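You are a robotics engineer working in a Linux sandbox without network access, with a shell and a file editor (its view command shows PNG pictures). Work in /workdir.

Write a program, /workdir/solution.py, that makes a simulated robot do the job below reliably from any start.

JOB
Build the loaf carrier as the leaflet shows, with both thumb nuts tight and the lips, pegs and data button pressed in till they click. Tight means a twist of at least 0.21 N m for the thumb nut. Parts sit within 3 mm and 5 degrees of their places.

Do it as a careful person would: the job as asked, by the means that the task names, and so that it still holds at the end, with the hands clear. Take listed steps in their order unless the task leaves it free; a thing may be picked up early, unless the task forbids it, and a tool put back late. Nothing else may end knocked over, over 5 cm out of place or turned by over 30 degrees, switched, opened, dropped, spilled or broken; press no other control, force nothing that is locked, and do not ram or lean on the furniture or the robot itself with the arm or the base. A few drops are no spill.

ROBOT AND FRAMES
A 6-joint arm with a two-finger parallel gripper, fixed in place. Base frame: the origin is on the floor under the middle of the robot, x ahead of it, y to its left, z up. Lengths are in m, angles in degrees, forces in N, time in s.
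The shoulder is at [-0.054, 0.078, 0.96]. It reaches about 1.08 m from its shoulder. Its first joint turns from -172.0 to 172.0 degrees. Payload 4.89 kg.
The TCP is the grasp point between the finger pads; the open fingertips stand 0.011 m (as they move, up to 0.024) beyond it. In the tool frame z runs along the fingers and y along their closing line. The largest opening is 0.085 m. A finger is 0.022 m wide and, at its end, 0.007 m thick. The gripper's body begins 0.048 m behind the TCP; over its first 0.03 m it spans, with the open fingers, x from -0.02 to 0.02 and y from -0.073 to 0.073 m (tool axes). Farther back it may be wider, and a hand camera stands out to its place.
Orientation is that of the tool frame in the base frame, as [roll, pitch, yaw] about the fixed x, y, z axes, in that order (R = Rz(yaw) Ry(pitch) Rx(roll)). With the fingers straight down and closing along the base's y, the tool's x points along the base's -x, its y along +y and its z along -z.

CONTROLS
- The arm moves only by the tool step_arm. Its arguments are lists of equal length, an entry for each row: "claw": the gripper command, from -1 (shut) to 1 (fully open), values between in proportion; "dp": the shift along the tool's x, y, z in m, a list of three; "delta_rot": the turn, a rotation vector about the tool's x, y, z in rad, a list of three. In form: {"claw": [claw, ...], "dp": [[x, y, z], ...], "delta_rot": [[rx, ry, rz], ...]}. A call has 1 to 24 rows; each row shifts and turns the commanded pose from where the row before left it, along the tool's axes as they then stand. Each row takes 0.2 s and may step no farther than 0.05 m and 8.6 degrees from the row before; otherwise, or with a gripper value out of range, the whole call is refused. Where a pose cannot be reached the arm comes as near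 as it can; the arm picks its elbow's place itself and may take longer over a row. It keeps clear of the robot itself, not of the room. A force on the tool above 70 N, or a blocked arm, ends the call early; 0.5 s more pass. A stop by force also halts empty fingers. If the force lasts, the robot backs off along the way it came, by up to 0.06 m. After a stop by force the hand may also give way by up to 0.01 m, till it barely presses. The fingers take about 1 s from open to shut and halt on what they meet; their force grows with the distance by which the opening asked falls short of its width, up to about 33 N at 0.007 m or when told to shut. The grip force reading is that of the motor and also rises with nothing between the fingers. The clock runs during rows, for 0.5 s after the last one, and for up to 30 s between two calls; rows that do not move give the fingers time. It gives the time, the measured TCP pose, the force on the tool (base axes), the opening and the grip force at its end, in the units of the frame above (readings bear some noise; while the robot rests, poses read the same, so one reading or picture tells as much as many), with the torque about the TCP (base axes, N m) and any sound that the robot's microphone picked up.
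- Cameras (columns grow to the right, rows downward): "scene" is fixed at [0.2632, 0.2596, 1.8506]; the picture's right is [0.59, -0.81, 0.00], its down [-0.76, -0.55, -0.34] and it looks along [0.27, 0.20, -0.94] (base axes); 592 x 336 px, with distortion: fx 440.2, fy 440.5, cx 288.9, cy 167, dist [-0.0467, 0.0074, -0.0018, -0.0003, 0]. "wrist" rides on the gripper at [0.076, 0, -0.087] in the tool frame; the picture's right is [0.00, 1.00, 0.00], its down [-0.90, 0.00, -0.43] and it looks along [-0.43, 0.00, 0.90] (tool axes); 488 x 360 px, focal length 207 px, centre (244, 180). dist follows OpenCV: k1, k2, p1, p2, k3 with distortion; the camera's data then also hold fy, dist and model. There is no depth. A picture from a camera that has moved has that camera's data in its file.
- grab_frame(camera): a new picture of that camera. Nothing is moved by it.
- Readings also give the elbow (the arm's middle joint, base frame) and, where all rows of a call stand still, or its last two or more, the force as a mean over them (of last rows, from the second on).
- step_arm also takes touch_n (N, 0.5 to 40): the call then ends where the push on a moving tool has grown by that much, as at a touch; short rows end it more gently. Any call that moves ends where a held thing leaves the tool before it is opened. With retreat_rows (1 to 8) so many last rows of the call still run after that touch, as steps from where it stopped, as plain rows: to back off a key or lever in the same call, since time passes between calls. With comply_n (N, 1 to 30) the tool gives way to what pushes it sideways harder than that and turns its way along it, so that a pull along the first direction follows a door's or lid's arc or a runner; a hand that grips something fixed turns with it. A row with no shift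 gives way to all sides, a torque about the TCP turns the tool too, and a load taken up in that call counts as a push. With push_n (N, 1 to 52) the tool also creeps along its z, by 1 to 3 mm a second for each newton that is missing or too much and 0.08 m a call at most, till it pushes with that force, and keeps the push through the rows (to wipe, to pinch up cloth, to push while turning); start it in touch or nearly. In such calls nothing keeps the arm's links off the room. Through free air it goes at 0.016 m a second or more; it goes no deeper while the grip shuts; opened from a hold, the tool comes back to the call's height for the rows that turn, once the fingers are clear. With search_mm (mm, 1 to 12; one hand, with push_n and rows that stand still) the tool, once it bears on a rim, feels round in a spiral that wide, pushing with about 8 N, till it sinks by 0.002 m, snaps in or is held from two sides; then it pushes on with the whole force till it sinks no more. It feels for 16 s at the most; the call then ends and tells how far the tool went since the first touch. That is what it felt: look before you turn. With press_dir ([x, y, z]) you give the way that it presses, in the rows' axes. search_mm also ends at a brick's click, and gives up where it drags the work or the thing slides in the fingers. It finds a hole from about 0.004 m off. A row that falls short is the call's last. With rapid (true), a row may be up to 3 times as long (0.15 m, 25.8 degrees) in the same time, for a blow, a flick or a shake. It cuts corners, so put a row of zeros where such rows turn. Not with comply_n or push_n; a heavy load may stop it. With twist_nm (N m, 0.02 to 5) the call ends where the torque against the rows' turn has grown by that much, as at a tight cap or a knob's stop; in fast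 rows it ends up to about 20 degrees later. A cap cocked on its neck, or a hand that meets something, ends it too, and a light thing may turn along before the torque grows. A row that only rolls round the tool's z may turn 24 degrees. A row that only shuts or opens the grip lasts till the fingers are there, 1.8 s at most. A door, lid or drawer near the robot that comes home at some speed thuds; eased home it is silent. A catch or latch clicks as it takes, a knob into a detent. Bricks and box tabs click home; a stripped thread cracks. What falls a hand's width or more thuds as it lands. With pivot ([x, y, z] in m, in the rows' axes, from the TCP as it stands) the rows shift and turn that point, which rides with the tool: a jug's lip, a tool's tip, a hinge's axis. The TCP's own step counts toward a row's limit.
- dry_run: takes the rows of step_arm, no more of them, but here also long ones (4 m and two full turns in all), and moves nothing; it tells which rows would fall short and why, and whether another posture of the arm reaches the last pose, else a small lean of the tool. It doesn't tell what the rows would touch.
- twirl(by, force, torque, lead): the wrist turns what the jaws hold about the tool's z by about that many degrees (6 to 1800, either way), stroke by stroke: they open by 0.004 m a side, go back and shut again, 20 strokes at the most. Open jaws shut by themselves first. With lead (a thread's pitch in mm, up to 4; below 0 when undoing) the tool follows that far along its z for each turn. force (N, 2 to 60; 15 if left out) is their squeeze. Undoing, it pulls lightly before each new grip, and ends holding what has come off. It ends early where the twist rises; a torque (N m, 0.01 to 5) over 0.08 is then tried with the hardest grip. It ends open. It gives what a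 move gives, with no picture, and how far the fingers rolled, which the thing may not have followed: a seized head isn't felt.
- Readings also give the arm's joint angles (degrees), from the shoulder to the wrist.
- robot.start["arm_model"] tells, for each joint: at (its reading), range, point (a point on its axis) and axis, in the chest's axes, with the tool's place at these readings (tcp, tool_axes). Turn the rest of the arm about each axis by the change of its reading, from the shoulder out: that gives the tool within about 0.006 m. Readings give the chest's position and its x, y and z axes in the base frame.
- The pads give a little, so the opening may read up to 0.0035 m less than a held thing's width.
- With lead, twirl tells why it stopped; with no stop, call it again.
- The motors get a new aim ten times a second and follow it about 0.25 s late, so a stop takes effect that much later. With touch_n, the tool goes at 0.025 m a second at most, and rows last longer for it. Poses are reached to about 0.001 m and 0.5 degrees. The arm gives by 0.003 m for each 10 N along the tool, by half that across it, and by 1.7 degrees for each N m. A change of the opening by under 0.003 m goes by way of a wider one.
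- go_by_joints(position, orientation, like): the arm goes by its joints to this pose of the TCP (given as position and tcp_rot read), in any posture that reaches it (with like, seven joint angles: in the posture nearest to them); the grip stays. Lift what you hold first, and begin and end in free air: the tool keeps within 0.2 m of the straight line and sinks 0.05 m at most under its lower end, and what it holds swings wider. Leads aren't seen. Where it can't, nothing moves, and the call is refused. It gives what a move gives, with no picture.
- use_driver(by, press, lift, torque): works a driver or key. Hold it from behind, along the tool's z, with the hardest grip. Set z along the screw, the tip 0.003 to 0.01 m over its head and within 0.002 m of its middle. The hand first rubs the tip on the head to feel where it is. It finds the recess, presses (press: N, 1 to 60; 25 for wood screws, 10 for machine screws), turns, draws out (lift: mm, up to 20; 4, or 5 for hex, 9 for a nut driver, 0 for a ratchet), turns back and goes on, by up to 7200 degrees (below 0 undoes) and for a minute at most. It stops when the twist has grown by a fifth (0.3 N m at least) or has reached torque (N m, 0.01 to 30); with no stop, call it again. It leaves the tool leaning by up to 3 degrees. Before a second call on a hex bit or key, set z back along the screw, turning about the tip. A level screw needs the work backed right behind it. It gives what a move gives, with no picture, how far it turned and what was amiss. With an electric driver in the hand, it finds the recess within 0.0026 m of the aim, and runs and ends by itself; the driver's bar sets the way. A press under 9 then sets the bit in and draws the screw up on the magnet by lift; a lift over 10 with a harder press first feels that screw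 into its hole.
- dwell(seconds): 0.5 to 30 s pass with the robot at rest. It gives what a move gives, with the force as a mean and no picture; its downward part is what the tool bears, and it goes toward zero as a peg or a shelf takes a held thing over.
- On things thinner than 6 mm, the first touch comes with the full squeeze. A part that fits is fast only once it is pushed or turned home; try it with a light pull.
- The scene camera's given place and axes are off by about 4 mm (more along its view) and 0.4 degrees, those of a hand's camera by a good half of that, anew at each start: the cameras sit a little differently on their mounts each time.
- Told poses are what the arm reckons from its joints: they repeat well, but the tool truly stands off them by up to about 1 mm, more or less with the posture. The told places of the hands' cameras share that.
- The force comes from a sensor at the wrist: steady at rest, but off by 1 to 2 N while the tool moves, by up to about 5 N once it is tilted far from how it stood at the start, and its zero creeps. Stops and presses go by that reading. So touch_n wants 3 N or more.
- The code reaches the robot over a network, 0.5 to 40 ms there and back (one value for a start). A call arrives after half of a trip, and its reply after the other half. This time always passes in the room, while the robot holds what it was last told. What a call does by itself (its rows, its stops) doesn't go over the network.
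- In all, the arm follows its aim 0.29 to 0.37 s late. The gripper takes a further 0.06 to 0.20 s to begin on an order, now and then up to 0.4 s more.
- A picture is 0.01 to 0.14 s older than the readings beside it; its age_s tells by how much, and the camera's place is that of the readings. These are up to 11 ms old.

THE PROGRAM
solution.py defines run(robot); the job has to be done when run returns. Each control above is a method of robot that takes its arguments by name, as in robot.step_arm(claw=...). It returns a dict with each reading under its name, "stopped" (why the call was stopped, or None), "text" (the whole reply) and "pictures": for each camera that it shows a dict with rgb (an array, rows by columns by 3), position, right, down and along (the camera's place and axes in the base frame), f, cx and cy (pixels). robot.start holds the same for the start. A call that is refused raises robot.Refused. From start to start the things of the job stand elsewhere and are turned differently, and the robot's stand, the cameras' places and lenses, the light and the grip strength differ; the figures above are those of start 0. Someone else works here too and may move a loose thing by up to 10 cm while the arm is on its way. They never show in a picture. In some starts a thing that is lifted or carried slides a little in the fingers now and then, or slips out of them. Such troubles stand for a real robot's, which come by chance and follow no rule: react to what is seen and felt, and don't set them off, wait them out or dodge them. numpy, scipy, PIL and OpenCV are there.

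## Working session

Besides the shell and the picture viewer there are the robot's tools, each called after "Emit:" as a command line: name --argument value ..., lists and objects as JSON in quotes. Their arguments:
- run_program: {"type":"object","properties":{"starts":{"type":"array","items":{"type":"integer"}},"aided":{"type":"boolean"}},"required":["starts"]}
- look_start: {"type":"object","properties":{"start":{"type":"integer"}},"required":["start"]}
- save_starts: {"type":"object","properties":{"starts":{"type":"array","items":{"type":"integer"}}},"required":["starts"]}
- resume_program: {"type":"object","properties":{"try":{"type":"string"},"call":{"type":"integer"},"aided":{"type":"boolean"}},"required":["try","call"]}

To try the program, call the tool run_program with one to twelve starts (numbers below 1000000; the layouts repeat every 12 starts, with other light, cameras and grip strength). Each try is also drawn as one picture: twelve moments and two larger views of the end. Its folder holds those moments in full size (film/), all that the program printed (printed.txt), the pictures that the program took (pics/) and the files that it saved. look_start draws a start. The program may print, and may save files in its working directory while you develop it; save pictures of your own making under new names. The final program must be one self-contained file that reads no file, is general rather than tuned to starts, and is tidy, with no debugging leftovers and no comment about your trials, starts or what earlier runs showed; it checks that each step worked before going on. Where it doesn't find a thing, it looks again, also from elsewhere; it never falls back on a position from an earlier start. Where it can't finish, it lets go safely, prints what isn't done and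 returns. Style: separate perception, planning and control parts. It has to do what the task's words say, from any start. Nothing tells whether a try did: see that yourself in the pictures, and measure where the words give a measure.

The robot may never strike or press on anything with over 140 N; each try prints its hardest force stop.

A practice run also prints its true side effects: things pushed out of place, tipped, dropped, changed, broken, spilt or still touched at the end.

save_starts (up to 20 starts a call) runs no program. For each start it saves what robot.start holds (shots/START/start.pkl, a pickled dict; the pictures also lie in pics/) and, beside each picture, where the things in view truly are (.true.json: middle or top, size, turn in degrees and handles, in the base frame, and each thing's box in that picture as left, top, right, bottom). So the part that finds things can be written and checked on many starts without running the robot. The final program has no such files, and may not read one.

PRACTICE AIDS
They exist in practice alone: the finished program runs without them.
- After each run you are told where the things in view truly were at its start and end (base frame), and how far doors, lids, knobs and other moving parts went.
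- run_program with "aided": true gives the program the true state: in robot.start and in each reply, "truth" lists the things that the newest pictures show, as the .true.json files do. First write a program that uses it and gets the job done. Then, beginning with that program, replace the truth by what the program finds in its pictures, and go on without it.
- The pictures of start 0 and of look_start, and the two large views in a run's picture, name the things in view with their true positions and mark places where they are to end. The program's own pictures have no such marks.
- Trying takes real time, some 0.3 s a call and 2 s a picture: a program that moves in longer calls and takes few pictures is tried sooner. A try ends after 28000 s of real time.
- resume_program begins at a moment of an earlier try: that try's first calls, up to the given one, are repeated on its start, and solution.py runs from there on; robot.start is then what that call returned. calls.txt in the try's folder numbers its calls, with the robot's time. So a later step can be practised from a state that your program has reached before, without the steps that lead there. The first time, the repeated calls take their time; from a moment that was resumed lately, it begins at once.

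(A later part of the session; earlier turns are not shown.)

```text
#130 Setback: the lip does not look as expected.
#138 Setback: the lip does not look as expected.
#146 Setback: the lip does not look as expected.
#155 Setback: the lip does not look as expected.
#155 Stopping: dev limit
#157 Not mounted and fast: 1 x lip, 2 x divider, 2 x end plate, 6 x rod, 1 x rail, 2 x nut, 1 x button, 2 x peg.
#157 END t311 calls 157

start 15: the program ran to its end; ended at 500 s after 280 calls; force stops 0; side effects: none; picture: runs/020_start15/film.png
truly, at the start (base frame, m): carrier floor middle [0.714, 0.358, 0.819], turned -89.0 degrees; end plate middle [0.71, 0.76, 0.802], turned -90.0 degrees; divider middle [0.54, 0.76, 0.787], turned -90.0 degrees; end plate middle [0.71, 0.68, 0.802], turned -90.0 degrees; divider middle [0.54, 0.68, 0.787], turned -90.0 degrees; fence rod middle [0.665, 0.088, 0.814], turned -90.0 degrees; fence rod middle [0.665, 0.03, 0.814], turned -90.0 degrees; fence rod middle [0.665, -0.028, 0.814], turned -90.0 degrees; fence rod middle [0.725, 0.088, 0.814], turned -90.0 degrees; fence rod middle [0.725, 0.03, 0.814], turned -90.0 degrees; fence rod middle [0.725, -0.028, 0.814], turned -90.0 degrees; top rail middle [0.505, 0.375, 0.756], turned -90.0 degrees; lip strip middle [0.582, 0.521, 0.748], turned -112.0 degrees; lip strip middle [0.814, 0.224, 0.748], turned -91.0 degrees; lip strip middle [0.579, -0.127, 0.748], turned -38.0 degrees; thumb nut middle [0.544, 0.042, 0.765], turned -18.0 degrees
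truly, at the end (base frame, m): carrier floor middle [0.709, 0.357, 0.819], turned -87.0 degrees; end plate middle [0.699, 0.554, 0.815], turned -87.0 degrees; divider middle [0.701, 0.421, 0.788], turned 93.0 degrees; end plate middle [0.719, 0.162, 0.815], turned -87.0 degrees; divider middle [0.708, 0.293, 0.788], turned -87.0 degrees; fence rod middle [0.757, 0.328, 0.815], turned -88.0 degrees; fence rod middle [0.754, 0.391, 0.815], turned -59.0 degrees; fence rod middle [0.751, 0.455, 0.815], turned -57.0 degrees; fence rod middle [0.664, -0.028, 0.814], turned -105.0 degrees; fence rod middle [0.747, 0.52, 0.815], turned 3.0 degrees; fence rod middle [0.76, 0.264, 0.815], turned -73.0 degrees; top rail middle [0.505, 0.375, 0.756], turned -90.0 degrees; lip strip middle [0.652, 0.355, 0.765], turned -87.0 degrees; lip strip middle [0.658, 0.227, 0.765], turned -87.0 degrees; lip strip middle [0.646, 0.482, 0.765], turned 93.0 degrees; thumb nut middle [0.544, 0.042, 0.765], turned -18.0 degrees
                 ~~~~~~~~~^^
  File "solution.py", line 2736, in build
    self.mount(kinds[:kinds.index('rail')], inspect=True)
    ~~~~~~~~~~^^^^^^^^^^^^^^^^^^^^^^^^^^^^^^^^^^^^^^^^^^^
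  File "solution.py", line 2744, in mount
    if not self.persist(lambda: self.advance(kind), 2 * len(PLACES[kind]) + 12):
           ~~~~~~~~~~~~^^^^^^^^^^^^^^^^^^^^^^^^^^^^^^^^^^^^^^^^^^^^^^^^^^^^^^^^
  File "solution.py", line 2758, in persist
    if step():
       ~~~~^^
  File "solution.py", line 2744, in <lambda>
    if not self.persist(lambda: self.advance(kind), 2 * len(PLACES[kind]) + 12):
                                ~~~~~~~~~~~~^^^^^^
  File "solution.py", line 2919, in advance
    dump(j); return adv(j, kind)
                    ~~~^^^^^^^^^
  File "solution.py", line 2800, in advance
    self.hand.carry(move)
    ~~~~~~~~~~~~~~~^^^^^^
  File "solution.py", line 2888, in g
    t0 = _time.process_time(); r = f(self, *a, **k); dt = _time.process_time() - t0
                                   ~^^^^^^^^^^^^^^^
  File "solution.py", line 2411, in carry
    self.deliver(move.site)
    ~~~~~~~~~~~~^^^^^^^^^^^
  File "solution.py", line 2442, in deliver
    fitter.insert() if site.entry else fitter.set_down()
    ~~~~~~~~~~~~~^^
  File "solution.py", line 2299, in insert
    self.work_in()
    ~~~~~~~~~~~~^^
  File "solution.py", line 2262, in work_in
    self.arm.search()
    ~~~~~~~~~~~~~~~^^
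  File "solution.py", line 2888, in g
    t0 = _time.process_time(); r = f(self, *a, **k); dt = _time.process_time() - t0
                                   ~^^^^^^^^^^^^^^^
  File "solution.py", line 2194, in search
    self.run([self.aim] * 2, push_n=3, search_mm=4, press_dir=(-self.aim[2, :3]).tolist())
    ~~~~~~~~^^^^^^^^^^^^^^^^^^^^^^^^^^^^^^^^^^^^^^^^^^^^^^^^^^^^^^^^^^^^^^^^^^^^^^^^^^^^^^
  File "solution.py", line 2153, in run
    stop = self._read(self.robot.step_arm(**self._rows(chunk), **options))
                      ~~~~~~~~~~~~~~~~~~~^^^^^^^^^^^^^^^^^^^^^^^^^^^^^^^^
  File "solution.py", line 2864, in call
    opt = ' '.join('%s=%s' % (a, round(b, 3)) for a, b in k.items() if a not in ('claw', 'dp', 'delta_rot'))
  File "solution.py", line 2864, in <genexpr>
    opt = ' '.join('%s=%s' % (a, round(b, 3)) for a, b in k.items() if a not in ('claw', 'dp', 'delta_rot'))
                                 ~~~~~^^^^^^
TypeError: type list doesn't define __round__ method

#280 Not mounted and fast: 1 x rod, 1 x rail, 2 x nut, 1 x button, 2 x peg.
#280 END t500 calls 280

start 16: the program ran to its end; ended at 334 s after 175 calls; force stops 0; side effects: none; picture: runs/020_start16/film.png
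truly, at the start (base frame, m): carrier floor middle [0.75, 0.375, 0.819], turned -90.0 degrees; end plate middle [0.76, 0.76, 0.802], turned -90.0 degrees; divider middle [0.59, 0.76, 0.787], turned -90.0 degrees; end plate middle [0.76, 0.68, 0.802], turned -90.0 degrees; divider middle [0.59, 0.68, 0.787], turned -90.0 degrees; fence rod middle [0.715, 0.088, 0.814], turned -90.0 degrees; fence rod middle [0.715, 0.03, 0.814], turned -90.0 degrees; fence rod middle [0.715, -0.028, 0.814], turned -90.0 degrees; fence rod middle [0.775, 0.088, 0.814], turned -90.0 degrees; fence rod middle [0.775, 0.03, 0.814], turned -90.0 degrees; fence rod middle [0.775, -0.028, 0.814], turned -90.0 degrees; top rail middle [0.555, 0.375, 0.756], turned -90.0 degrees; lip strip middle [0.628, 0.616, 0.748], turned 169.0 degrees; lip strip middle [0.617, 0.415, 0.748], turned -66.0 degrees; lip strip middle [0.926, 0.126, 0.748], turned -1.0 degrees; thumb nut middle [0.82, -0.063, 0.749], turned 0.0 degrees
truly, at the end (base frame, m): carrier floor middle [0.725, 0.351, 0.819], turned -84.0 degrees; end plate middle [0.76, 0.76, 0.802], turned -90.0 degrees; divider middle [0.714, 0.414, 0.788], turned 96.0 degrees; end plate middle [0.747, -0.123, 0.798], turned -100.0 degrees; divider middle [0.728, 0.287, 0.788], turned -83.0 degrees; fence rod middle [0.715, 0.088, 0.814], turned -90.0 degrees; fence rod middle [0.715, 0.03, 0.814], turned -90.0 degrees; fence rod middle [0.715, -0.028, 0.814], turned -90.0 degrees; fence rod middle [0.775, 0.088, 0.814], turned -90.0 degrees; fence rod middle [0.775, 0.03, 0.814], turned -90.0 degrees; fence rod middle [0.775, -0.028, 0.814], turned -90.0 degrees; top rail middle [0.555, 0.375, 0.756], turned -90.0 degrees; lip strip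 middle [0.668, 0.344, 0.765], turned -83.0 degrees; lip strip middle [0.654, 0.471, 0.765], turned -84.0 degrees; lip strip middle [0.683, 0.217, 0.765], turned 96.0 degrees; thumb nut middle [0.82, -0.063, 0.749], turned 0.0 degrees
e "solution.py", line 2744, in mount
    if not self.persist(lambda: self.advance(kind), 2 * len(PLACES[kind]) + 12):
           ~~~~~~~~~~~~^^^^^^^^^^^^^^^^^^^^^^^^^^^^^^^^^^^^^^^^^^^^^^^^^^^^^^^^
  File "solution.py", line 2758, in persist
    if step():
       ~~~~^^
  File "solution.py", line 2744, in <lambda>
    if not self.persist(lambda: self.advance(kind), 2 * len(PLACES[kind]) + 12):
                                ~~~~~~~~~~~~^^^^^^
  File "solution.py", line 2919, in advance
    dump(j); return adv(j, kind)
                    ~~~^^^^^^^^^
  File "solution.py", line 2800, in advance
    self.hand.carry(move)
    ~~~~~~~~~~~~~~~^^^^^^
  File "solution.py", line 2888, in g
    t0 = _time.process_time(); r = f(self, *a, **k); dt = _time.process_time() - t0
                                   ~^^^^^^^^^^^^^^^
  File "solution.py", line 2411, in carry
    self.deliver(move.site)
    ~~~~~~~~~~~~^^^^^^^^^^^
  File "solution.py", line 2442, in deliver
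    fitter.insert() if site.entry else fitter.set_down()
    ~~~~~~~~~~~~~^^
  File "solution.py", line 2297, in insert
    self.thread_plate()
    ~~~~~~~~~~~~~~~~~^^
  File "solution.py", line 2318, in thread_plate
    self.work_in(PAST_THREAD)
    ~~~~~~~~~~~~^^^^^^^^^^^^^
  File "solution.py", line 2262, in work_in
    self.arm.search()
    ~~~~~~~~~~~~~~~^^
  File "solution.py", line 2888, in g
    t0 = _time.process_time(); r = f(self, *a, **k); dt = _time.process_time() - t0
                                   ~^^^^^^^^^^^^^^^
  File "solution.py", line 2194, in search
    self.run([self.aim] * 2, push_n=3, search_mm=4, press_dir=(-self.aim[2, :3]).tolist())
    ~~~~~~~~^^^^^^^^^^^^^^^^^^^^^^^^^^^^^^^^^^^^^^^^^^^^^^^^^^^^^^^^^^^^^^^^^^^^^^^^^^^^^^
  File "solution.py", line 2153, in run
    stop = self._read(self.robot.step_arm(**self._rows(chunk), **options))
                      ~~~~~~~~~~~~~~~~~~~^^^^^^^^^^^^^^^^^^^^^^^^^^^^^^^^
  File "solution.py", line 2864, in call
    opt = ' '.join('%s=%s' % (a, round(b, 3)) for a, b in k.items() if a not in ('claw', 'dp', 'delta_rot'))
  File "solution.py", line 2864, in <genexpr>
    opt = ' '.join('%s=%s' % (a, round(b, 3)) for a, b in k.items() if a not in ('claw', 'dp', 'delta_rot'))
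                                 ~~~~~^^^^^^
TypeError: type list doesn't define __round__ method

#168 Setback: the end plate has been put down unsteadily.
#175 Not mounted and fast: 2 x end plate, 6 x rod, 1 x rail, 2 x nut, 1 x button, 2 x peg.
#175 END t334 calls 175

start 17: the program ran to its end; ended at 318 s after 162 calls; force stops 0; side effects: none; picture: runs/020_start17/film.png
truly, at the start (base frame, m): carrier floor middle [0.654, 0.462, 0.819], turned -91.0 degrees; end plate middle [0.66, 0.81, 0.802], turned -90.0 degrees; divider middle [0.49, 0.81, 0.787], turned -90.0 degrees; end plate middle [0.66, 0.73, 0.802], turned -90.0 degrees; divider middle [0.49, 0.73, 0.787], turned -90.0 degrees; fence rod middle [0.615, 0.138, 0.814], turned -90.0 degrees; fence rod middle [0.615, 0.08, 0.814], turned -90.0 degrees; fence rod middle [0.615, 0.022, 0.814], turned -90.0 degrees; fence rod middle [0.675, 0.138, 0.814], turned -90.0 degrees; fence rod middle [0.675, 0.08, 0.814], turned -90.0 degrees; fence rod middle [0.675, 0.022, 0.814], turned -90.0 degrees; top rail middle [0.455, 0.425, 0.756], turned -90.0 degrees; lip strip middle [0.522, 0.603, 0.748], turned -83.0 degrees; lip strip middle [0.546, 0.328, 0.748], turned -84.0 degrees; lip strip middle [0.838, 0.094, 0.748], turned -50.0 degrees; thumb nut middle [0.508, 0.072, 0.765], turned -172.0 degrees
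truly, at the end (base frame, m): carrier floor middle [0.636, 0.443, 0.819], turned -87.0 degrees; end plate middle [0.66, 0.81, 0.802], turned -90.0 degrees; divider middle [0.629, 0.506, 0.788], turned 93.0 degrees; end plate middle [0.784, 0.108, 0.798], turned -82.0 degrees; divider middle [0.636, 0.379, 0.788], turned -86.0 degrees; fence rod middle [0.615, 0.138, 0.814], turned -90.0 degrees; fence rod middle [0.615, 0.08, 0.814], turned -90.0 degrees; fence rod middle [0.615, 0.022, 0.814], turned -90.0 degrees; fence rod middle [0.675, 0.138, 0.814], turned -90.0 degrees; fence rod middle [0.675, 0.08, 0.814], turned -90.0 degrees; fence rod middle [0.675, 0.022, 0.814], turned -90.0 degrees; top rail middle [0.455, 0.425, 0.756], turned -90.0 degrees; lip strip middle [0.579, 0.44, 0.765], turned -86.0 degrees; lip strip middle [0.572, 0.567, 0.765], turned -86.0 degrees; lip strip middle [0.587, 0.312, 0.765], turned 94.0 degrees; thumb nut middle [0.508, 0.072, 0.765], turned -172.0 degrees
e "solution.py", line 2744, in mount
    if not self.persist(lambda: self.advance(kind), 2 * len(PLACES[kind]) + 12):
           ~~~~~~~~~~~~^^^^^^^^^^^^^^^^^^^^^^^^^^^^^^^^^^^^^^^^^^^^^^^^^^^^^^^^
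  File "solution.py", line 2758, in persist
    if step():
       ~~~~^^
  File "solution.py", line 2744, in <lambda>
    if not self.persist(lambda: self.advance(kind), 2 * len(PLACES[kind]) + 12):
                                ~~~~~~~~~~~~^^^^^^
  File "solution.py", line 2919, in advance
    dump(j); return adv(j, kind)
                    ~~~^^^^^^^^^
  File "solution.py", line 2800, in advance
    self.hand.carry(move)
    ~~~~~~~~~~~~~~~^^^^^^
  File "solution.py", line 2888, in g
    t0 = _time.process_time(); r = f(self, *a, **k); dt = _time.process_time() - t0
                                   ~^^^^^^^^^^^^^^^
  File "solution.py", line 2411, in carry
    self.deliver(move.site)
    ~~~~~~~~~~~~^^^^^^^^^^^
  File "solution.py", line 2442, in deliver
    fitter.insert() if site.entry else fitter.set_down()
    ~~~~~~~~~~~~~^^
  File "solution.py", line 2297, in insert
    self.thread_plate()
    ~~~~~~~~~~~~~~~~~^^
  File "solution.py", line 2318, in thread_plate
    self.work_in(PAST_THREAD)
    ~~~~~~~~~~~~^^^^^^^^^^^^^
  File "solution.py", line 2262, in work_in
    self.arm.search()
    ~~~~~~~~~~~~~~~^^
  File "solution.py", line 2888, in g
    t0 = _time.process_time(); r = f(self, *a, **k); dt = _time.process_time() - t0
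                                   ~^^^^^^^^^^^^^^^
  File "solution.py", line 2194, in search
    self.run([self.aim] * 2, push_n=3, search_mm=4, press_dir=(-self.aim[2, :3]).tolist())
    ~~~~~~~~^^^^^^^^^^^^^^^^^^^^^^^^^^^^^^^^^^^^^^^^^^^^^^^^^^^^^^^^^^^^^^^^^^^^^^^^^^^^^^
  File "solution.py", line 2153, in run
    stop = self._read(self.robot.step_arm(**self._rows(chunk), **options))
                      ~~~~~~~~~~~~~~~~~~~^^^^^^^^^^^^^^^^^^^^^^^^^^^^^^^^
  File "solution.py", line 2864, in call
    opt = ' '.join('%s=%s' % (a, round(b, 3)) for a, b in k.items() if a not in ('claw', 'dp', 'delta_rot'))
  File "solution.py", line 2864, in <genexpr>
    opt = ' '.join('%s=%s' % (a, round(b, 3)) for a, b in k.items() if a not in ('claw', 'dp', 'delta_rot'))
                                 ~~~~~^^^^^^
TypeError: type list doesn't define __round__ method

#155 Setback: the end plate has been put down unsteadily.
#162 Not mounted and fast: 2 x end plate, 6 x rod, 1 x rail, 2 x nut, 1 x button, 2 x peg.
#162 END t318 calls 162

start 18: the program ran to its end; ended at 240 s after 122 calls; force stops 0; side effects: none; picture: runs/020_start18/film.png
truly, at the start (base frame, m): carrier floor middle [0.75, 0.406, 0.819], turned -89.0 degrees; end plate middle [0.76, 0.81, 0.802], turned -90.0 degrees; divider middle [0.59, 0.81, 0.787], turned -90.0 degrees; end plate middle [0.76, 0.73, 0.802], turned -90.0 degrees; divider middle [0.59, 0.73, 0.787], turned -90.0 degrees; fence rod middle [0.715, 0.138, 0.814], turned -90.0 degrees; fence rod middle [0.715, 0.08, 0.814], turned -90.0 degrees; fence rod middle [0.715, 0.022, 0.814], turned -90.0 degrees; fence rod middle [0.775, 0.138, 0.814], turned -90.0 degrees; fence rod middle [0.775, 0.08, 0.814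], turned -90.0 degrees; fence rod middle [0.775, 0.022, 0.814], turned -90.0 degrees; top rail middle [0.555, 0.425, 0.756], turned -90.0 degrees; lip strip middle [0.836, 0.648, 0.748], turned 176.0 degrees; lip strip middle [0.852, 0.441, 0.748], turned 95.0 degrees; lip strip middle [0.617, 0.55, 0.748], turned -81.0 degrees; thumb nut middle [0.553, -0.015, 0.752], turned -57.0 degrees
truly, at the end (base frame, m): carrier floor middle [0.75, 0.406, 0.819], turned -89.0 degrees; end plate middle [0.76, 0.81, 0.802], turned -90.0 degrees; divider middle [0.59, 0.81, 0.787], turned -90.0 degrees; end plate middle [0.76, 0.73, 0.802], turned -90.0 degrees; divider middle [0.59, 0.73, 0.787], turned -90.0 degrees; fence rod middle [0.715, 0.138, 0.814], turned -90.0 degrees; fence rod middle [0.715, 0.08, 0.814], turned -90.0 degrees; fence rod middle [0.715, 0.022, 0.814], turned -90.0 degrees; fence rod middle [0.775, 0.138, 0.814], turned -90.0 degrees; fence rod middle [0.775, 0.08, 0.814], turned -90.0 degrees; fence rod middle [0.775, 0.022, 0.814], turned -90.0 degrees; top rail middle [0.555, 0.425, 0.756], turned -90.0 degrees; lip strip middle [0.826, -0.134, 0.748], turned -180.0 degrees; lip strip middle [0.693, 0.405, 0.765], turned 91.0 degrees; lip strip middle [0.691, 0.533, 0.765], turned -89.0 degrees; thumb nut middle [0.553, -0.015, 0.752], turned -57.0 degrees
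b: job.build())
                            ~~~~~~~~~^^
  File "solution.py", line 2732, in build
    self.mount(kinds[:1])
    ~~~~~~~~~~^^^^^^^^^^^
  File "solution.py", line 2744, in mount
    if not self.persist(lambda: self.advance(kind), 2 * len(PLACES[kind]) + 12):
           ~~~~~~~~~~~~^^^^^^^^^^^^^^^^^^^^^^^^^^^^^^^^^^^^^^^^^^^^^^^^^^^^^^^^
  File "solution.py", line 2758, in persist
    if step():
       ~~~~^^
  File "solution.py", line 2744, in <lambda>
    if not self.persist(lambda: self.advance(kind), 2 * len(PLACES[kind]) + 12):
                                ~~~~~~~~~~~~^^^^^^
  File "solution.py", line 2919, in advance
    dump(j); return adv(j, kind)
                    ~~~^^^^^^^^^
  File "solution.py", line 2800, in advance
    self.hand.carry(move)
    ~~~~~~~~~~~~~~~^^^^^^
  File "solution.py", line 2888, in g
    t0 = _time.process_time(); r = f(self, *a, **k); dt = _time.process_time() - t0
                                   ~^^^^^^^^^^^^^^^
  File "solution.py", line 2411, in carry
    self.deliver(move.site)
    ~~~~~~~~~~~~^^^^^^^^^^^
  File "solution.py", line 2442, in deliver
    fitter.insert() if site.entry else fitter.set_down()
    ~~~~~~~~~~~~~^^
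  File "solution.py", line 2299, in insert
    self.work_in()
    ~~~~~~~~~~~~^^
  File "solution.py", line 2262, in work_in
    self.arm.search()
    ~~~~~~~~~~~~~~~^^
  File "solution.py", line 2888, in g
    t0 = _time.process_time(); r = f(self, *a, **k); dt = _time.process_time() - t0
                                   ~^^^^^^^^^^^^^^^
  File "solution.py", line 2194, in search
    self.run([self.aim] * 2, push_n=3, search_mm=4, press_dir=(-self.aim[2, :3]).tolist())
    ~~~~~~~~^^^^^^^^^^^^^^^^^^^^^^^^^^^^^^^^^^^^^^^^^^^^^^^^^^^^^^^^^^^^^^^^^^^^^^^^^^^^^^
  File "solution.py", line 2153, in run
    stop = self._read(self.robot.step_arm(**self._rows(chunk), **options))
                      ~~~~~~~~~~~~~~~~~~~^^^^^^^^^^^^^^^^^^^^^^^^^^^^^^^^
  File "solution.py", line 2864, in call
    opt = ' '.join('%s=%s' % (a, round(b, 3)) for a, b in k.items() if a not in ('claw', 'dp', 'delta_rot'))
  File "solution.py", line 2864, in <genexpr>
    opt = ' '.join('%s=%s' % (a, round(b, 3)) for a, b in k.items() if a not in ('claw', 'dp', 'delta_rot'))
                                 ~~~~~^^^^^^
TypeError: type list doesn't define __round__ method

#122 Not mounted and fast: 1 x lip, 2 x divider, 2 x end plate, 6 x rod, 1 x rail, 2 x nut, 1 x button, 2 x peg.
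#122 END t240 calls 122

start 19: the program ran to its end; ended at 301 s after 168 calls; force stops 0; side effects: none; picture: runs/020_start19/film.png
truly, at the start (base frame, m): carrier floor middle [0.65, 0.375, 0.819], turned -90.0 degrees; end plate middle [0.66, 0.76, 0.802], turned -90.0 degrees; divider middle [0.49, 0.76, 0.787], turned -90.0 degrees; end plate middle [0.66, 0.68, 0.802], turned -90.0 degrees; divider middle [0.49, 0.68, 0.787], turned -90.0 degrees; fence rod middle [0.615, 0.088, 0.814], turned -90.0 degrees; fence rod middle [0.615, 0.03, 0.814], turned -90.0 degrees; fence rod middle [0.615, -0.028, 0.814], turned -90.0 degrees; fence rod middle [0.675, 0.088, 0.814], turned -90.0 degrees; fence rod middle [0.675, 0.03, 0.814], turned -90.0 degrees; fence rod middle [0.675, -0.028, 0.814], turned -90.0 degrees; top rail middle [0.455, 0.375, 0.756], turned -90.0 degrees; lip strip middle [0.532, 0.448, 0.748], turned 74.0 degrees; lip strip middle [0.406, 0.475, 0.748], turned 85.0 degrees; lip strip middle [0.529, -0.128, 0.748], turned 176.0 degrees; thumb nut middle [0.716, 0.06, 0.749], turned 133.0 degrees
truly, at the end (base frame, m): carrier floor middle [0.65, 0.375, 0.819], turned -90.0 degrees; end plate middle [0.66, 0.76, 0.802], turned -90.0 degrees; divider middle [0.646, 0.439, 0.788], turned -90.0 degrees; end plate middle [0.51, 0.719, 0.814], turned -90.0 degrees; divider middle [0.646, 0.311, 0.788], turned -90.0 degrees; fence rod middle [0.615, 0.088, 0.814], turned -90.0 degrees; fence rod middle [0.615, 0.03, 0.814], turned -90.0 degrees; fence rod middle [0.615, -0.028, 0.814], turned -90.0 degrees; fence rod middle [0.675, 0.088, 0.814], turned -90.0 degrees; fence rod middle [0.675, 0.03,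 0.814], turned -90.0 degrees; fence rod middle [0.675, -0.028, 0.814], turned -90.0 degrees; top rail middle [0.455, 0.375, 0.756], turned -90.0 degrees; lip strip middle [0.593, 0.247, 0.765], turned 90.0 degrees; lip strip middle [0.593, 0.375, 0.765], turned 90.0 degrees; lip strip middle [0.593, 0.503, 0.765], turned -90.0 degrees; thumb nut middle [0.716, 0.06, 0.749], turned 133.0 degrees
~~~~~~~~~^^^^^^^^^^^^^^^^^^^^^^^^^^^^^^^^^^^^^^^^^^^
  File "solution.py", line 2744, in mount
    if not self.persist(lambda: self.advance(kind), 2 * len(PLACES[kind]) + 12):
           ~~~~~~~~~~~~^^^^^^^^^^^^^^^^^^^^^^^^^^^^^^^^^^^^^^^^^^^^^^^^^^^^^^^^
  File "solution.py", line 2758, in persist
    if step():
       ~~~~^^
  File "solution.py", line 2744, in <lambda>
    if not self.persist(lambda: self.advance(kind), 2 * len(PLACES[kind]) + 12):
                                ~~~~~~~~~~~~^^^^^^
  File "solution.py", line 2919, in advance
    dump(j); return adv(j, kind)
                    ~~~^^^^^^^^^
  File "solution.py", line 2800, in advance
    self.hand.carry(move)
    ~~~~~~~~~~~~~~~^^^^^^
  File "solution.py", line 2888, in g
    t0 = _time.process_time(); r = f(self, *a, **k); dt = _time.process_time() - t0
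                                   ~^^^^^^^^^^^^^^^
  File "solution.py", line 2411, in carry
    self.deliver(move.site)
    ~~~~~~~~~~~~^^^^^^^^^^^
  File "solution.py", line 2442, in deliver
    fitter.insert() if site.entry else fitter.set_down()
    ~~~~~~~~~~~~~^^
  File "solution.py", line 2297, in insert
    self.thread_plate()
    ~~~~~~~~~~~~~~~~~^^
  File "solution.py", line 2318, in thread_plate
    self.work_in(PAST_THREAD)
    ~~~~~~~~~~~~^^^^^^^^^^^^^
  File "solution.py", line 2262, in work_in
    self.arm.search()
    ~~~~~~~~~~~~~~~^^
  File "solution.py", line 2888, in g
    t0 = _time.process_time(); r = f(self, *a, **k); dt = _time.process_time() - t0
                                   ~^^^^^^^^^^^^^^^
  File "solution.py", line 2194, in search
    self.run([self.aim] * 2, push_n=3, search_mm=4, press_dir=(-self.aim[2, :3]).tolist())
    ~~~~~~~~^^^^^^^^^^^^^^^^^^^^^^^^^^^^^^^^^^^^^^^^^^^^^^^^^^^^^^^^^^^^^^^^^^^^^^^^^^^^^^
  File "solution.py", line 2153, in run
    stop = self._read(self.robot.step_arm(**self._rows(chunk), **options))
                      ~~~~~~~~~~~~~~~~~~~^^^^^^^^^^^^^^^^^^^^^^^^^^^^^^^^
  File "solution.py", line 2864, in call
    opt = ' '.join('%s=%s' % (a, round(b, 3)) for a, b in k.items() if a not in ('claw', 'dp', 'delta_rot'))
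  File "solution.py", line 2864, in <genexpr>
    opt = ' '.join('%s=%s' % (a, round(b, 3)) for a, b in k.items() if a not in ('claw', 'dp', 'delta_rot'))
                                 ~~~~~^^^^^^
TypeError: type list doesn't define __round__ method

#168 Not mounted and fast: 2 x end plate, 6 x rod, 1 x rail, 2 x nut, 1 x button, 2 x peg.
#168 END t301 calls 168

start 20: the program ran to its end; ended at 140 s after 63 calls; force stops 0; side effects: none; picture: runs/020_start20/film.png
truly, at the start (base frame, m): carrier floor middle [0.634, 0.498, 0.819], turned -88.0 degrees; end plate middle [0.66, 0.86, 0.802], turned -90.0 degrees; divider middle [0.49, 0.86, 0.787], turned -90.0 degrees; end plate middle [0.66, 0.78, 0.802], turned -90.0 degrees; divider middle [0.49, 0.78, 0.787], turned -90.0 degrees; fence rod middle [0.615, 0.188, 0.814], turned -90.0 degrees; fence rod middle [0.615, 0.13, 0.814], turned -90.0 degrees; fence rod middle [0.615, 0.072, 0.814], turned -90.0 degrees; fence rod middle [0.675, 0.188, 0.814], turned -90.0 degrees; fence rod middle [0.675, 0.13, 0.814], turned -90.0 degrees; fence rod middle [0.675, 0.072, 0.814], turned -90.0 degrees; top rail middle [0.455, 0.475, 0.756], turned -90.0 degrees; lip strip middle [0.514, 0.541, 0.748], turned -98.0 degrees; lip strip middle [0.398, 0.597, 0.748], turned -74.0 degrees; lip strip middle [0.519, 0.366, 0.748], turned -69.0 degrees; thumb nut middle [0.449, 0.009, 0.749], turned -74.0 degrees
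truly, at the end (base frame, m): carrier floor middle [0.634, 0.498, 0.819], turned -88.0 degrees; end plate middle [0.66, 0.86, 0.802], turned -90.0 degrees; divider middle [0.49, 0.86, 0.787], turned -90.0 degrees; end plate middle [0.66, 0.78, 0.802], turned -90.0 degrees; divider middle [0.49, 0.78, 0.787], turned -90.0 degrees; fence rod middle [0.615, 0.188, 0.814], turned -90.0 degrees; fence rod middle [0.615, 0.13, 0.814], turned -90.0 degrees; fence rod middle [0.615, 0.072, 0.814], turned -90.0 degrees; fence rod middle [0.675, 0.188, 0.814], turned -90.0 degrees; fence rod middle [0.675, 0.13, 0.814], turned -90.0 degrees; fence rod middle [0.675, 0.072, 0.814], turned -90.0 degrees; top rail middle [0.455, 0.475, 0.756], turned -90.0 degrees; lip strip middle [0.514, 0.541, 0.748], turned -98.0 degrees; lip strip middle [0.831, -0.007, 0.748], turned -180.0 degrees; lip strip middle [0.519, 0.366, 0.748], turned -69.0 degrees; thumb nut middle [0.449, 0.009, 0.749], turned -74.0 degrees
 job: job.build())
                            ~~~~~~~~~^^
  File "solution.py", line 2732, in build
    self.mount(kinds[:1])
    ~~~~~~~~~~^^^^^^^^^^^
  File "solution.py", line 2744, in mount
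    if not self.persist(lambda: self.advance(kind), 2 * len(PLACES[kind]) + 12):
           ~~~~~~~~~~~~^^^^^^^^^^^^^^^^^^^^^^^^^^^^^^^^^^^^^^^^^^^^^^^^^^^^^^^^
  File "solution.py", line 2758, in persist
    if step():
       ~~~~^^
  File "solution.py", line 2744, in <lambda>
    if not self.persist(lambda: self.advance(kind), 2 * len(PLACES[kind]) + 12):
                                ~~~~~~~~~~~~^^^^^^
  File "solution.py", line 2919, in advance
    dump(j); return adv(j, kind)
                    ~~~^^^^^^^^^
  File "solution.py", line 2800, in advance
    self.hand.carry(move)
    ~~~~~~~~~~~~~~~^^^^^^
  File "solution.py", line 2888, in g
    t0 = _time.process_time(); r = f(self, *a, **k); dt = _time.process_time() - t0
                                   ~^^^^^^^^^^^^^^^
  File "solution.py", line 2411, in carry
    self.deliver(move.site)
    ~~~~~~~~~~~~^^^^^^^^^^^
  File "solution.py", line 2442, in deliver
    fitter.insert() if site.entry else fitter.set_down()
    ~~~~~~~~~~~~~^^
  File "solution.py", line 2299, in insert
    self.work_in()
    ~~~~~~~~~~~~^^
  File "solution.py", line 2262, in work_in
    self.arm.search()
    ~~~~~~~~~~~~~~~^^
  File "solution.py", line 2888, in g
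    t0 = _time.process_time(); r = f(self, *a, **k); dt = _time.process_time() - t0
                                   ~^^^^^^^^^^^^^^^
  File "solution.py", line 2194, in search
    self.run([self.aim] * 2, push_n=3, search_mm=4, press_dir=(-self.aim[2, :3]).tolist())
    ~~~~~~~~^^^^^^^^^^^^^^^^^^^^^^^^^^^^^^^^^^^^^^^^^^^^^^^^^^^^^^^^^^^^^^^^^^^^^^^^^^^^^^
  File "solution.py", line 2153, in run
    stop = self._read(self.robot.step_arm(**self._rows(chunk), **options))
                      ~~~~~~~~~~~~~~~~~~~^^^^^^^^^^^^^^^^^^^^^^^^^^^^^^^^
  File "solution.py", line 2864, in call
    opt = ' '.join('%s=%s' % (a, round(b, 3)) for a, b in k.items() if a not in ('claw', 'dp', 'delta_rot'))
  File "solution.py", line 2864, in <genexpr>
    opt = ' '.join('%s=%s' % (a, round(b, 3)) for a, b in k.items() if a not in ('claw', 'dp', 'delta_rot'))
                                 ~~~~~^^^^^^
TypeError: type list doesn't define __round__ method

#63 Not mounted and fast: 3 x lip, 2 x divider, 2 x end plate, 6 x rod, 1 x rail, 2 x nut, 1 x button, 2 x peg.
#63 END t140 calls 63

start 21: the program ran to its end; ended at 192 s after 92 calls; force stops 0; side effects: none; picture: runs/020_start21/film.png
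truly, at the start (base frame, m): carrier floor middle [0.581, 0.119, 0.819], turned -90.0 degrees; end plate middle [0.61, 0.51, 0.802], turned -90.0 degrees; divider middle [0.44, 0.51, 0.787], turned -90.0 degrees; end plate middle [0.61, 0.43, 0.802], turned -90.0 degrees; divider middle [0.44, 0.43, 0.787], turned -90.0 degrees; fence rod middle [0.565, -0.162, 0.814], turned -90.0 degrees; fence rod middle [0.565, -0.22, 0.814], turned -90.0 degrees; fence rod middle [0.565, -0.278, 0.814], turned -90.0 degrees; fence rod middle [0.625, -0.162, 0.814], turned -90.0 degrees; fence rod middle [0.625, -0.22, 0.814], turned -90.0 degrees; fence rod middle [0.625, -0.278, 0.814], turned -90.0 degrees; top rail middle [0.405, 0.125, 0.756], turned -90.0 degrees; lip strip middle [0.655, 0.358, 0.748], turned -172.0 degrees; lip strip middle [0.462, 0.258, 0.748], turned -74.0 degrees; lip strip middle [0.356, 0.228, 0.748], turned 88.0 degrees; thumb nut middle [0.624, -0.121, 0.749], turned 179.0 degrees
truly, at the end (base frame, m): carrier floor middle [0.581, 0.119, 0.819], turned -90.0 degrees; end plate middle [0.61, 0.51, 0.802], turned -90.0 degrees; divider middle [0.44, 0.51, 0.787], turned -90.0 degrees; end plate middle [0.61, 0.43, 0.802], turned -90.0 degrees; divider middle [0.44, 0.43, 0.787], turned -90.0 degrees; fence rod middle [0.565, -0.22, 0.814], turned -90.0 degrees; fence rod middle [0.565, -0.278, 0.814], turned -90.0 degrees; fence rod middle [0.625, -0.162, 0.814], turned -90.0 degrees; fence rod middle [0.625, -0.22, 0.814], turned -90.0 degrees; fence rod middle [0.625, -0.278, 0.814], turned -90.0 degrees; top rail middle [0.405, 0.125, 0.756], turned -90.0 degrees; lip strip middle [0.655, 0.358, 0.748], turned -172.0 degrees; lip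 strip middle [0.793, -0.252, 0.748], turned 135.0 degrees; lip strip middle [0.524, 0.247, 0.765], turned 90.0 degrees; thumb nut middle [0.624, -0.121, 0.749], turned 179.0 degrees; lifting peg middle [0.493, -0.363, 0.758], turned 107.0 degrees
 job: job.build())
                            ~~~~~~~~~^^
  File "solution.py", line 2732, in build
    self.mount(kinds[:1])
    ~~~~~~~~~~^^^^^^^^^^^
  File "solution.py", line 2744, in mount
    if not self.persist(lambda: self.advance(kind), 2 * len(PLACES[kind]) + 12):
           ~~~~~~~~~~~~^^^^^^^^^^^^^^^^^^^^^^^^^^^^^^^^^^^^^^^^^^^^^^^^^^^^^^^^
  File "solution.py", line 2758, in persist
    if step():
       ~~~~^^
  File "solution.py", line 2744, in <lambda>
    if not self.persist(lambda: self.advance(kind), 2 * len(PLACES[kind]) + 12):
                                ~~~~~~~~~~~~^^^^^^
  File "solution.py", line 2919, in advance
    dump(j); return adv(j, kind)
                    ~~~^^^^^^^^^
  File "solution.py", line 2800, in advance
    self.hand.carry(move)
    ~~~~~~~~~~~~~~~^^^^^^
  File "solution.py", line 2888, in g
    t0 = _time.process_time(); r = f(self, *a, **k); dt = _time.process_time() - t0
                                   ~^^^^^^^^^^^^^^^
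  File "solution.py", line 2411, in carry
    self.deliver(move.site)
    ~~~~~~~~~~~~^^^^^^^^^^^
  File "solution.py", line 2442, in deliver
    fitter.insert() if site.entry else fitter.set_down()
    ~~~~~~~~~~~~~^^
  File "solution.py", line 2299, in insert
    self.work_in()
    ~~~~~~~~~~~~^^
  File "solution.py", line 2262, in work_in
    self.arm.search()
    ~~~~~~~~~~~~~~~^^
  File "solution.py", line 2888, in g
    t0 = _time.process_time(); r = f(self, *a, **k); dt = _time.process_time() - t0
                                   ~^^^^^^^^^^^^^^^
  File "solution.py", line 2194, in search
    self.run([self.aim] * 2, push_n=3, search_mm=4, press_dir=(-self.aim[2, :3]).tolist())
    ~~~~~~~~^^^^^^^^^^^^^^^^^^^^^^^^^^^^^^^^^^^^^^^^^^^^^^^^^^^^^^^^^^^^^^^^^^^^^^^^^^^^^^
  File "solution.py", line 2153, in run
    stop = self._read(self.robot.step_arm(**self._rows(chunk), **options))
                      ~~~~~~~~~~~~~~~~~~~^^^^^^^^^^^^^^^^^^^^^^^^^^^^^^^^
  File "solution.py", line 2864, in call
    opt = ' '.join('%s=%s' % (a, round(b, 3)) for a, b in k.items() if a not in ('claw', 'dp', 'delta_rot'))
  File "solution.py", line 2864, in <genexpr>
    opt = ' '.join('%s=%s' % (a, round(b, 3)) for a, b in k.items() if a not in ('claw', 'dp', 'delta_rot'))
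                                 ~~~~~^^^^^^
TypeError: type list doesn't define __round__ method

#92 Not mounted and fast: 2 x lip, 2 x divider, 2 x end plate, 6 x rod, 1 x rail, 2 x nut, 1 x button, 2 x peg.
#92 END t192 calls 92

start 22: the program ran to its end; ended at 327 s after 169 calls; force stops 0; side effects: none; picture: runs/020_start22/film.png
truly, at the start (base frame, m): carrier floor middle [0.628, 0.431, 0.819], turned -86.0 degrees; end plate middle [0.61, 0.81, 0.802], turned -90.0 degrees; divider middle [0.44, 0.81, 0.787], turned -90.0 degrees; end plate middle [0.61, 0.73, 0.802], turned -90.0 degrees; divider middle [0.44, 0.73, 0.787], turned -90.0 degrees; fence rod middle [0.565, 0.138, 0.814], turned -90.0 degrees; fence rod middle [0.565, 0.08, 0.814], turned -90.0 degrees; fence rod middle [0.565, 0.022, 0.814], turned -90.0 degrees; fence rod middle [0.625, 0.138, 0.814], turned -90.0 degrees; fence rod middle [0.625, 0.08, 0.814], turned -90.0 degrees; fence rod middle [0.625, 0.022, 0.814], turned -90.0 degrees; top rail middle [0.405, 0.425, 0.756], turned -90.0 degrees; lip strip middle [0.358, 0.613, 0.748], turned 85.0 degrees; lip strip middle [0.482, 0.406, 0.748], turned -132.0 degrees; lip strip middle [0.365, 0.139, 0.748], turned -72.0 degrees; thumb nut middle [0.459, 0.265, 0.749], turned -98.0 degrees
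truly, at the end (base frame, m): carrier floor middle [0.628, 0.431, 0.819], turned -86.0 degrees; end plate middle [0.545, 0.701, 0.814], turned -90.0 degrees; divider middle [0.619, 0.495, 0.788], turned 94.0 degrees; end plate middle [0.642, 0.236, 0.815], turned -85.0 degrees; divider middle [0.628, 0.367, 0.788], turned -86.0 degrees; fence rod middle [0.565, 0.138, 0.814], turned -90.0 degrees; fence rod middle [0.565, 0.08, 0.814], turned -90.0 degrees; fence rod middle [0.565, 0.022, 0.814], turned -90.0 degrees; fence rod middle [0.625, 0.138, 0.814], turned -90.0 degrees; fence rod middle [0.625, 0.08, 0.814], turned -90.0 degrees; fence rod middle [0.625, 0.022, 0.814], turned -90.0 degrees; top rail middle [0.405, 0.425, 0.756], turned -90.0 degrees; lip strip middle [0.58, 0.3, 0.765], turned 94.0 degrees; lip strip middle [0.571, 0.427, 0.765], turned -86.0 degrees; lip strip middle [0.562, 0.555, 0.765], turned -86.0 degrees; thumb nut middle [0.459, 0.265, 0.749], turned -98.0 degrees
^^^
  File "solution.py", line 2744, in mount
    if not self.persist(lambda: self.advance(kind), 2 * len(PLACES[kind]) + 12):
           ~~~~~~~~~~~~^^^^^^^^^^^^^^^^^^^^^^^^^^^^^^^^^^^^^^^^^^^^^^^^^^^^^^^^
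  File "solution.py", line 2758, in persist
    if step():
       ~~~~^^
  File "solution.py", line 2744, in <lambda>
    if not self.persist(lambda: self.advance(kind), 2 * len(PLACES[kind]) + 12):
                                ~~~~~~~~~~~~^^^^^^
  File "solution.py", line 2919, in advance
    dump(j); return adv(j, kind)
                    ~~~^^^^^^^^^
  File "solution.py", line 2800, in advance
    self.hand.carry(move)
    ~~~~~~~~~~~~~~~^^^^^^
  File "solution.py", line 2888, in g
    t0 = _time.process_time(); r = f(self, *a, **k); dt = _time.process_time() - t0
                                   ~^^^^^^^^^^^^^^^
  File "solution.py", line 2411, in carry
    self.deliver(move.site)
    ~~~~~~~~~~~~^^^^^^^^^^^
  File "solution.py", line 2442, in deliver
    fitter.insert() if site.entry else fitter.set_down()
    ~~~~~~~~~~~~~^^
  File "solution.py", line 2297, in insert
    self.thread_plate()
    ~~~~~~~~~~~~~~~~~^^
  File "solution.py", line 2318, in thread_plate
    self.work_in(PAST_THREAD)
    ~~~~~~~~~~~~^^^^^^^^^^^^^
  File "solution.py", line 2262, in work_in
    self.arm.search()
    ~~~~~~~~~~~~~~~^^
  File "solution.py", line 2888, in g
    t0 = _time.process_time(); r = f(self, *a, **k); dt = _time.process_time() - t0
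                                   ~^^^^^^^^^^^^^^^
  File "solution.py", line 2194, in search
    self.run([self.aim] * 2, push_n=3, search_mm=4, press_dir=(-self.aim[2, :3]).tolist())
    ~~~~~~~~^^^^^^^^^^^^^^^^^^^^^^^^^^^^^^^^^^^^^^^^^^^^^^^^^^^^^^^^^^^^^^^^^^^^^^^^^^^^^^
  File "solution.py", line 2153, in run
    stop = self._read(self.robot.step_arm(**self._rows(chunk), **options))
                      ~~~~~~~~~~~~~~~~~~~^^^^^^^^^^^^^^^^^^^^^^^^^^^^^^^^
  File "solution.py", line 2864, in call
    opt = ' '.join('%s=%s' % (a, round(b, 3)) for a, b in k.items() if a not in ('claw', 'dp', 'delta_rot'))
  File "solution.py", line 2864, in <genexpr>
    opt = ' '.join('%s=%s' % (a, round(b, 3)) for a, b in k.items() if a not in ('claw', 'dp', 'delta_rot'))
                                 ~~~~~^^^^^^
TypeError: type list doesn't define __round__ method

#160 Setback: a part has slipped in the fingers.
#169 Not mounted and fast: 1 x end plate, 6 x rod, 1 x rail, 2 x nut, 1 x button, 2 x peg.
#169 END t327 calls 169

start 23: the program ran to its end; ended at 268 s after 136 calls; force stops 0; side effects: none; picture: runs/020_start23/film.png
truly, at the start (base frame, m): carrier floor middle [0.636, 0.37, 0.819], turned -90.0 degrees; end plate middle [0.61, 0.81, 0.802], turned -90.0 degrees; divider middle [0.44, 0.81, 0.787], turned -90.0 degrees; end plate middle [0.61, 0.73, 0.802], turned -90.0 degrees; divider middle [0.44, 0.73, 0.787], turned -90.0 degrees; fence rod middle [0.565, 0.138, 0.814], turned -90.0 degrees; fence rod middle [0.565, 0.08, 0.814], turned -90.0 degrees; fence rod middle [0.565, 0.022, 0.814], turned -90.0 degrees; fence rod middle [0.625, 0.138, 0.814], turned -90.0 degrees; fence rod middle [0.625, 0.08, 0.814], turned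 -90.0 degrees; fence rod middle [0.625, 0.022, 0.814], turned -90.0 degrees; top rail middle [0.405, 0.425, 0.756], turned -90.0 degrees; lip strip middle [0.502, 0.565, 0.748], turned 94.0 degrees; lip strip middle [0.464, 0.477, 0.748], turned -93.0 degrees; lip strip middle [0.531, 0.272, 0.748], turned -98.0 degrees; thumb nut middle [0.53, 0.377, 0.749], turned -157.0 degrees
truly, at the end (base frame, m): carrier floor middle [0.636, 0.37, 0.819], turned -90.0 degrees; end plate middle [0.61, 0.81, 0.802], turned -90.0 degrees; divider middle [0.44, 0.81, 0.787], turned -90.0 degrees; end plate middle [0.61, 0.73, 0.802], turned -90.0 degrees; divider middle [0.44, 0.73, 0.787], turned -90.0 degrees; fence rod middle [0.565, 0.138, 0.814], turned -90.0 degrees; fence rod middle [0.565, 0.08, 0.814], turned -90.0 degrees; fence rod middle [0.565, 0.022, 0.814], turned -90.0 degrees; fence rod middle [0.625, 0.138, 0.814], turned -90.0 degrees; fence rod middle [0.625, 0.08, 0.814], turned -90.0 degrees; fence rod middle [0.625, 0.022, 0.814], turned -90.0 degrees; top rail middle [0.405, 0.425, 0.756], turned -90.0 degrees; lip strip middle [0.579, 0.37, 0.765], turned 90.0 degrees; lip strip middle [0.579, 0.498, 0.765], turned -90.0 degrees; lip strip middle [0.777, -0.069, 0.748], turned -180.0 degrees; thumb nut middle [0.53, 0.377, 0.749], turned -157.0 degrees
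b: job.build())
                            ~~~~~~~~~^^
  File "solution.py", line 2732, in build
    self.mount(kinds[:1])
    ~~~~~~~~~~^^^^^^^^^^^
  File "solution.py", line 2744, in mount
    if not self.persist(lambda: self.advance(kind), 2 * len(PLACES[kind]) + 12):
           ~~~~~~~~~~~~^^^^^^^^^^^^^^^^^^^^^^^^^^^^^^^^^^^^^^^^^^^^^^^^^^^^^^^^
  File "solution.py", line 2758, in persist
    if step():
       ~~~~^^
  File "solution.py", line 2744, in <lambda>
    if not self.persist(lambda: self.advance(kind), 2 * len(PLACES[kind]) + 12):
                                ~~~~~~~~~~~~^^^^^^
  File "solution.py", line 2919, in advance
    dump(j); return adv(j, kind)
                    ~~~^^^^^^^^^
  File "solution.py", line 2800, in advance
    self.hand.carry(move)
    ~~~~~~~~~~~~~~~^^^^^^
  File "solution.py", line 2888, in g
    t0 = _time.process_time(); r = f(self, *a, **k); dt = _time.process_time() - t0
                                   ~^^^^^^^^^^^^^^^
  File "solution.py", line 2411, in carry
    self.deliver(move.site)
    ~~~~~~~~~~~~^^^^^^^^^^^
  File "solution.py", line 2442, in deliver
    fitter.insert() if site.entry else fitter.set_down()
    ~~~~~~~~~~~~~^^
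  File "solution.py", line 2299, in insert
    self.work_in()
    ~~~~~~~~~~~~^^
  File "solution.py", line 2262, in work_in
    self.arm.search()
    ~~~~~~~~~~~~~~~^^
  File "solution.py", line 2888, in g
    t0 = _time.process_time(); r = f(self, *a, **k); dt = _time.process_time() - t0
                                   ~^^^^^^^^^^^^^^^
  File "solution.py", line 2194, in search
    self.run([self.aim] * 2, push_n=3, search_mm=4, press_dir=(-self.aim[2, :3]).tolist())
    ~~~~~~~~^^^^^^^^^^^^^^^^^^^^^^^^^^^^^^^^^^^^^^^^^^^^^^^^^^^^^^^^^^^^^^^^^^^^^^^^^^^^^^
  File "solution.py", line 2153, in run
    stop = self._read(self.robot.step_arm(**self._rows(chunk), **options))
                      ~~~~~~~~~~~~~~~~~~~^^^^^^^^^^^^^^^^^^^^^^^^^^^^^^^^
  File "solution.py", line 2864, in call
    opt = ' '.join('%s=%s' % (a, round(b, 3)) for a, b in k.items() if a not in ('claw', 'dp', 'delta_rot'))
  File "solution.py", line 2864, in <genexpr>
    opt = ' '.join('%s=%s' % (a, round(b, 3)) for a, b in k.items() if a not in ('claw', 'dp', 'delta_rot'))
                                 ~~~~~^^^^^^
TypeError: type list doesn't define __round__ method

#136 Not mounted and fast: 1 x lip, 2 x divider, 2 x end plate, 6 x rod, 1 x rail, 2 x nut, 1 x button, 2 x peg.
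#136 END t268 calls 136
```

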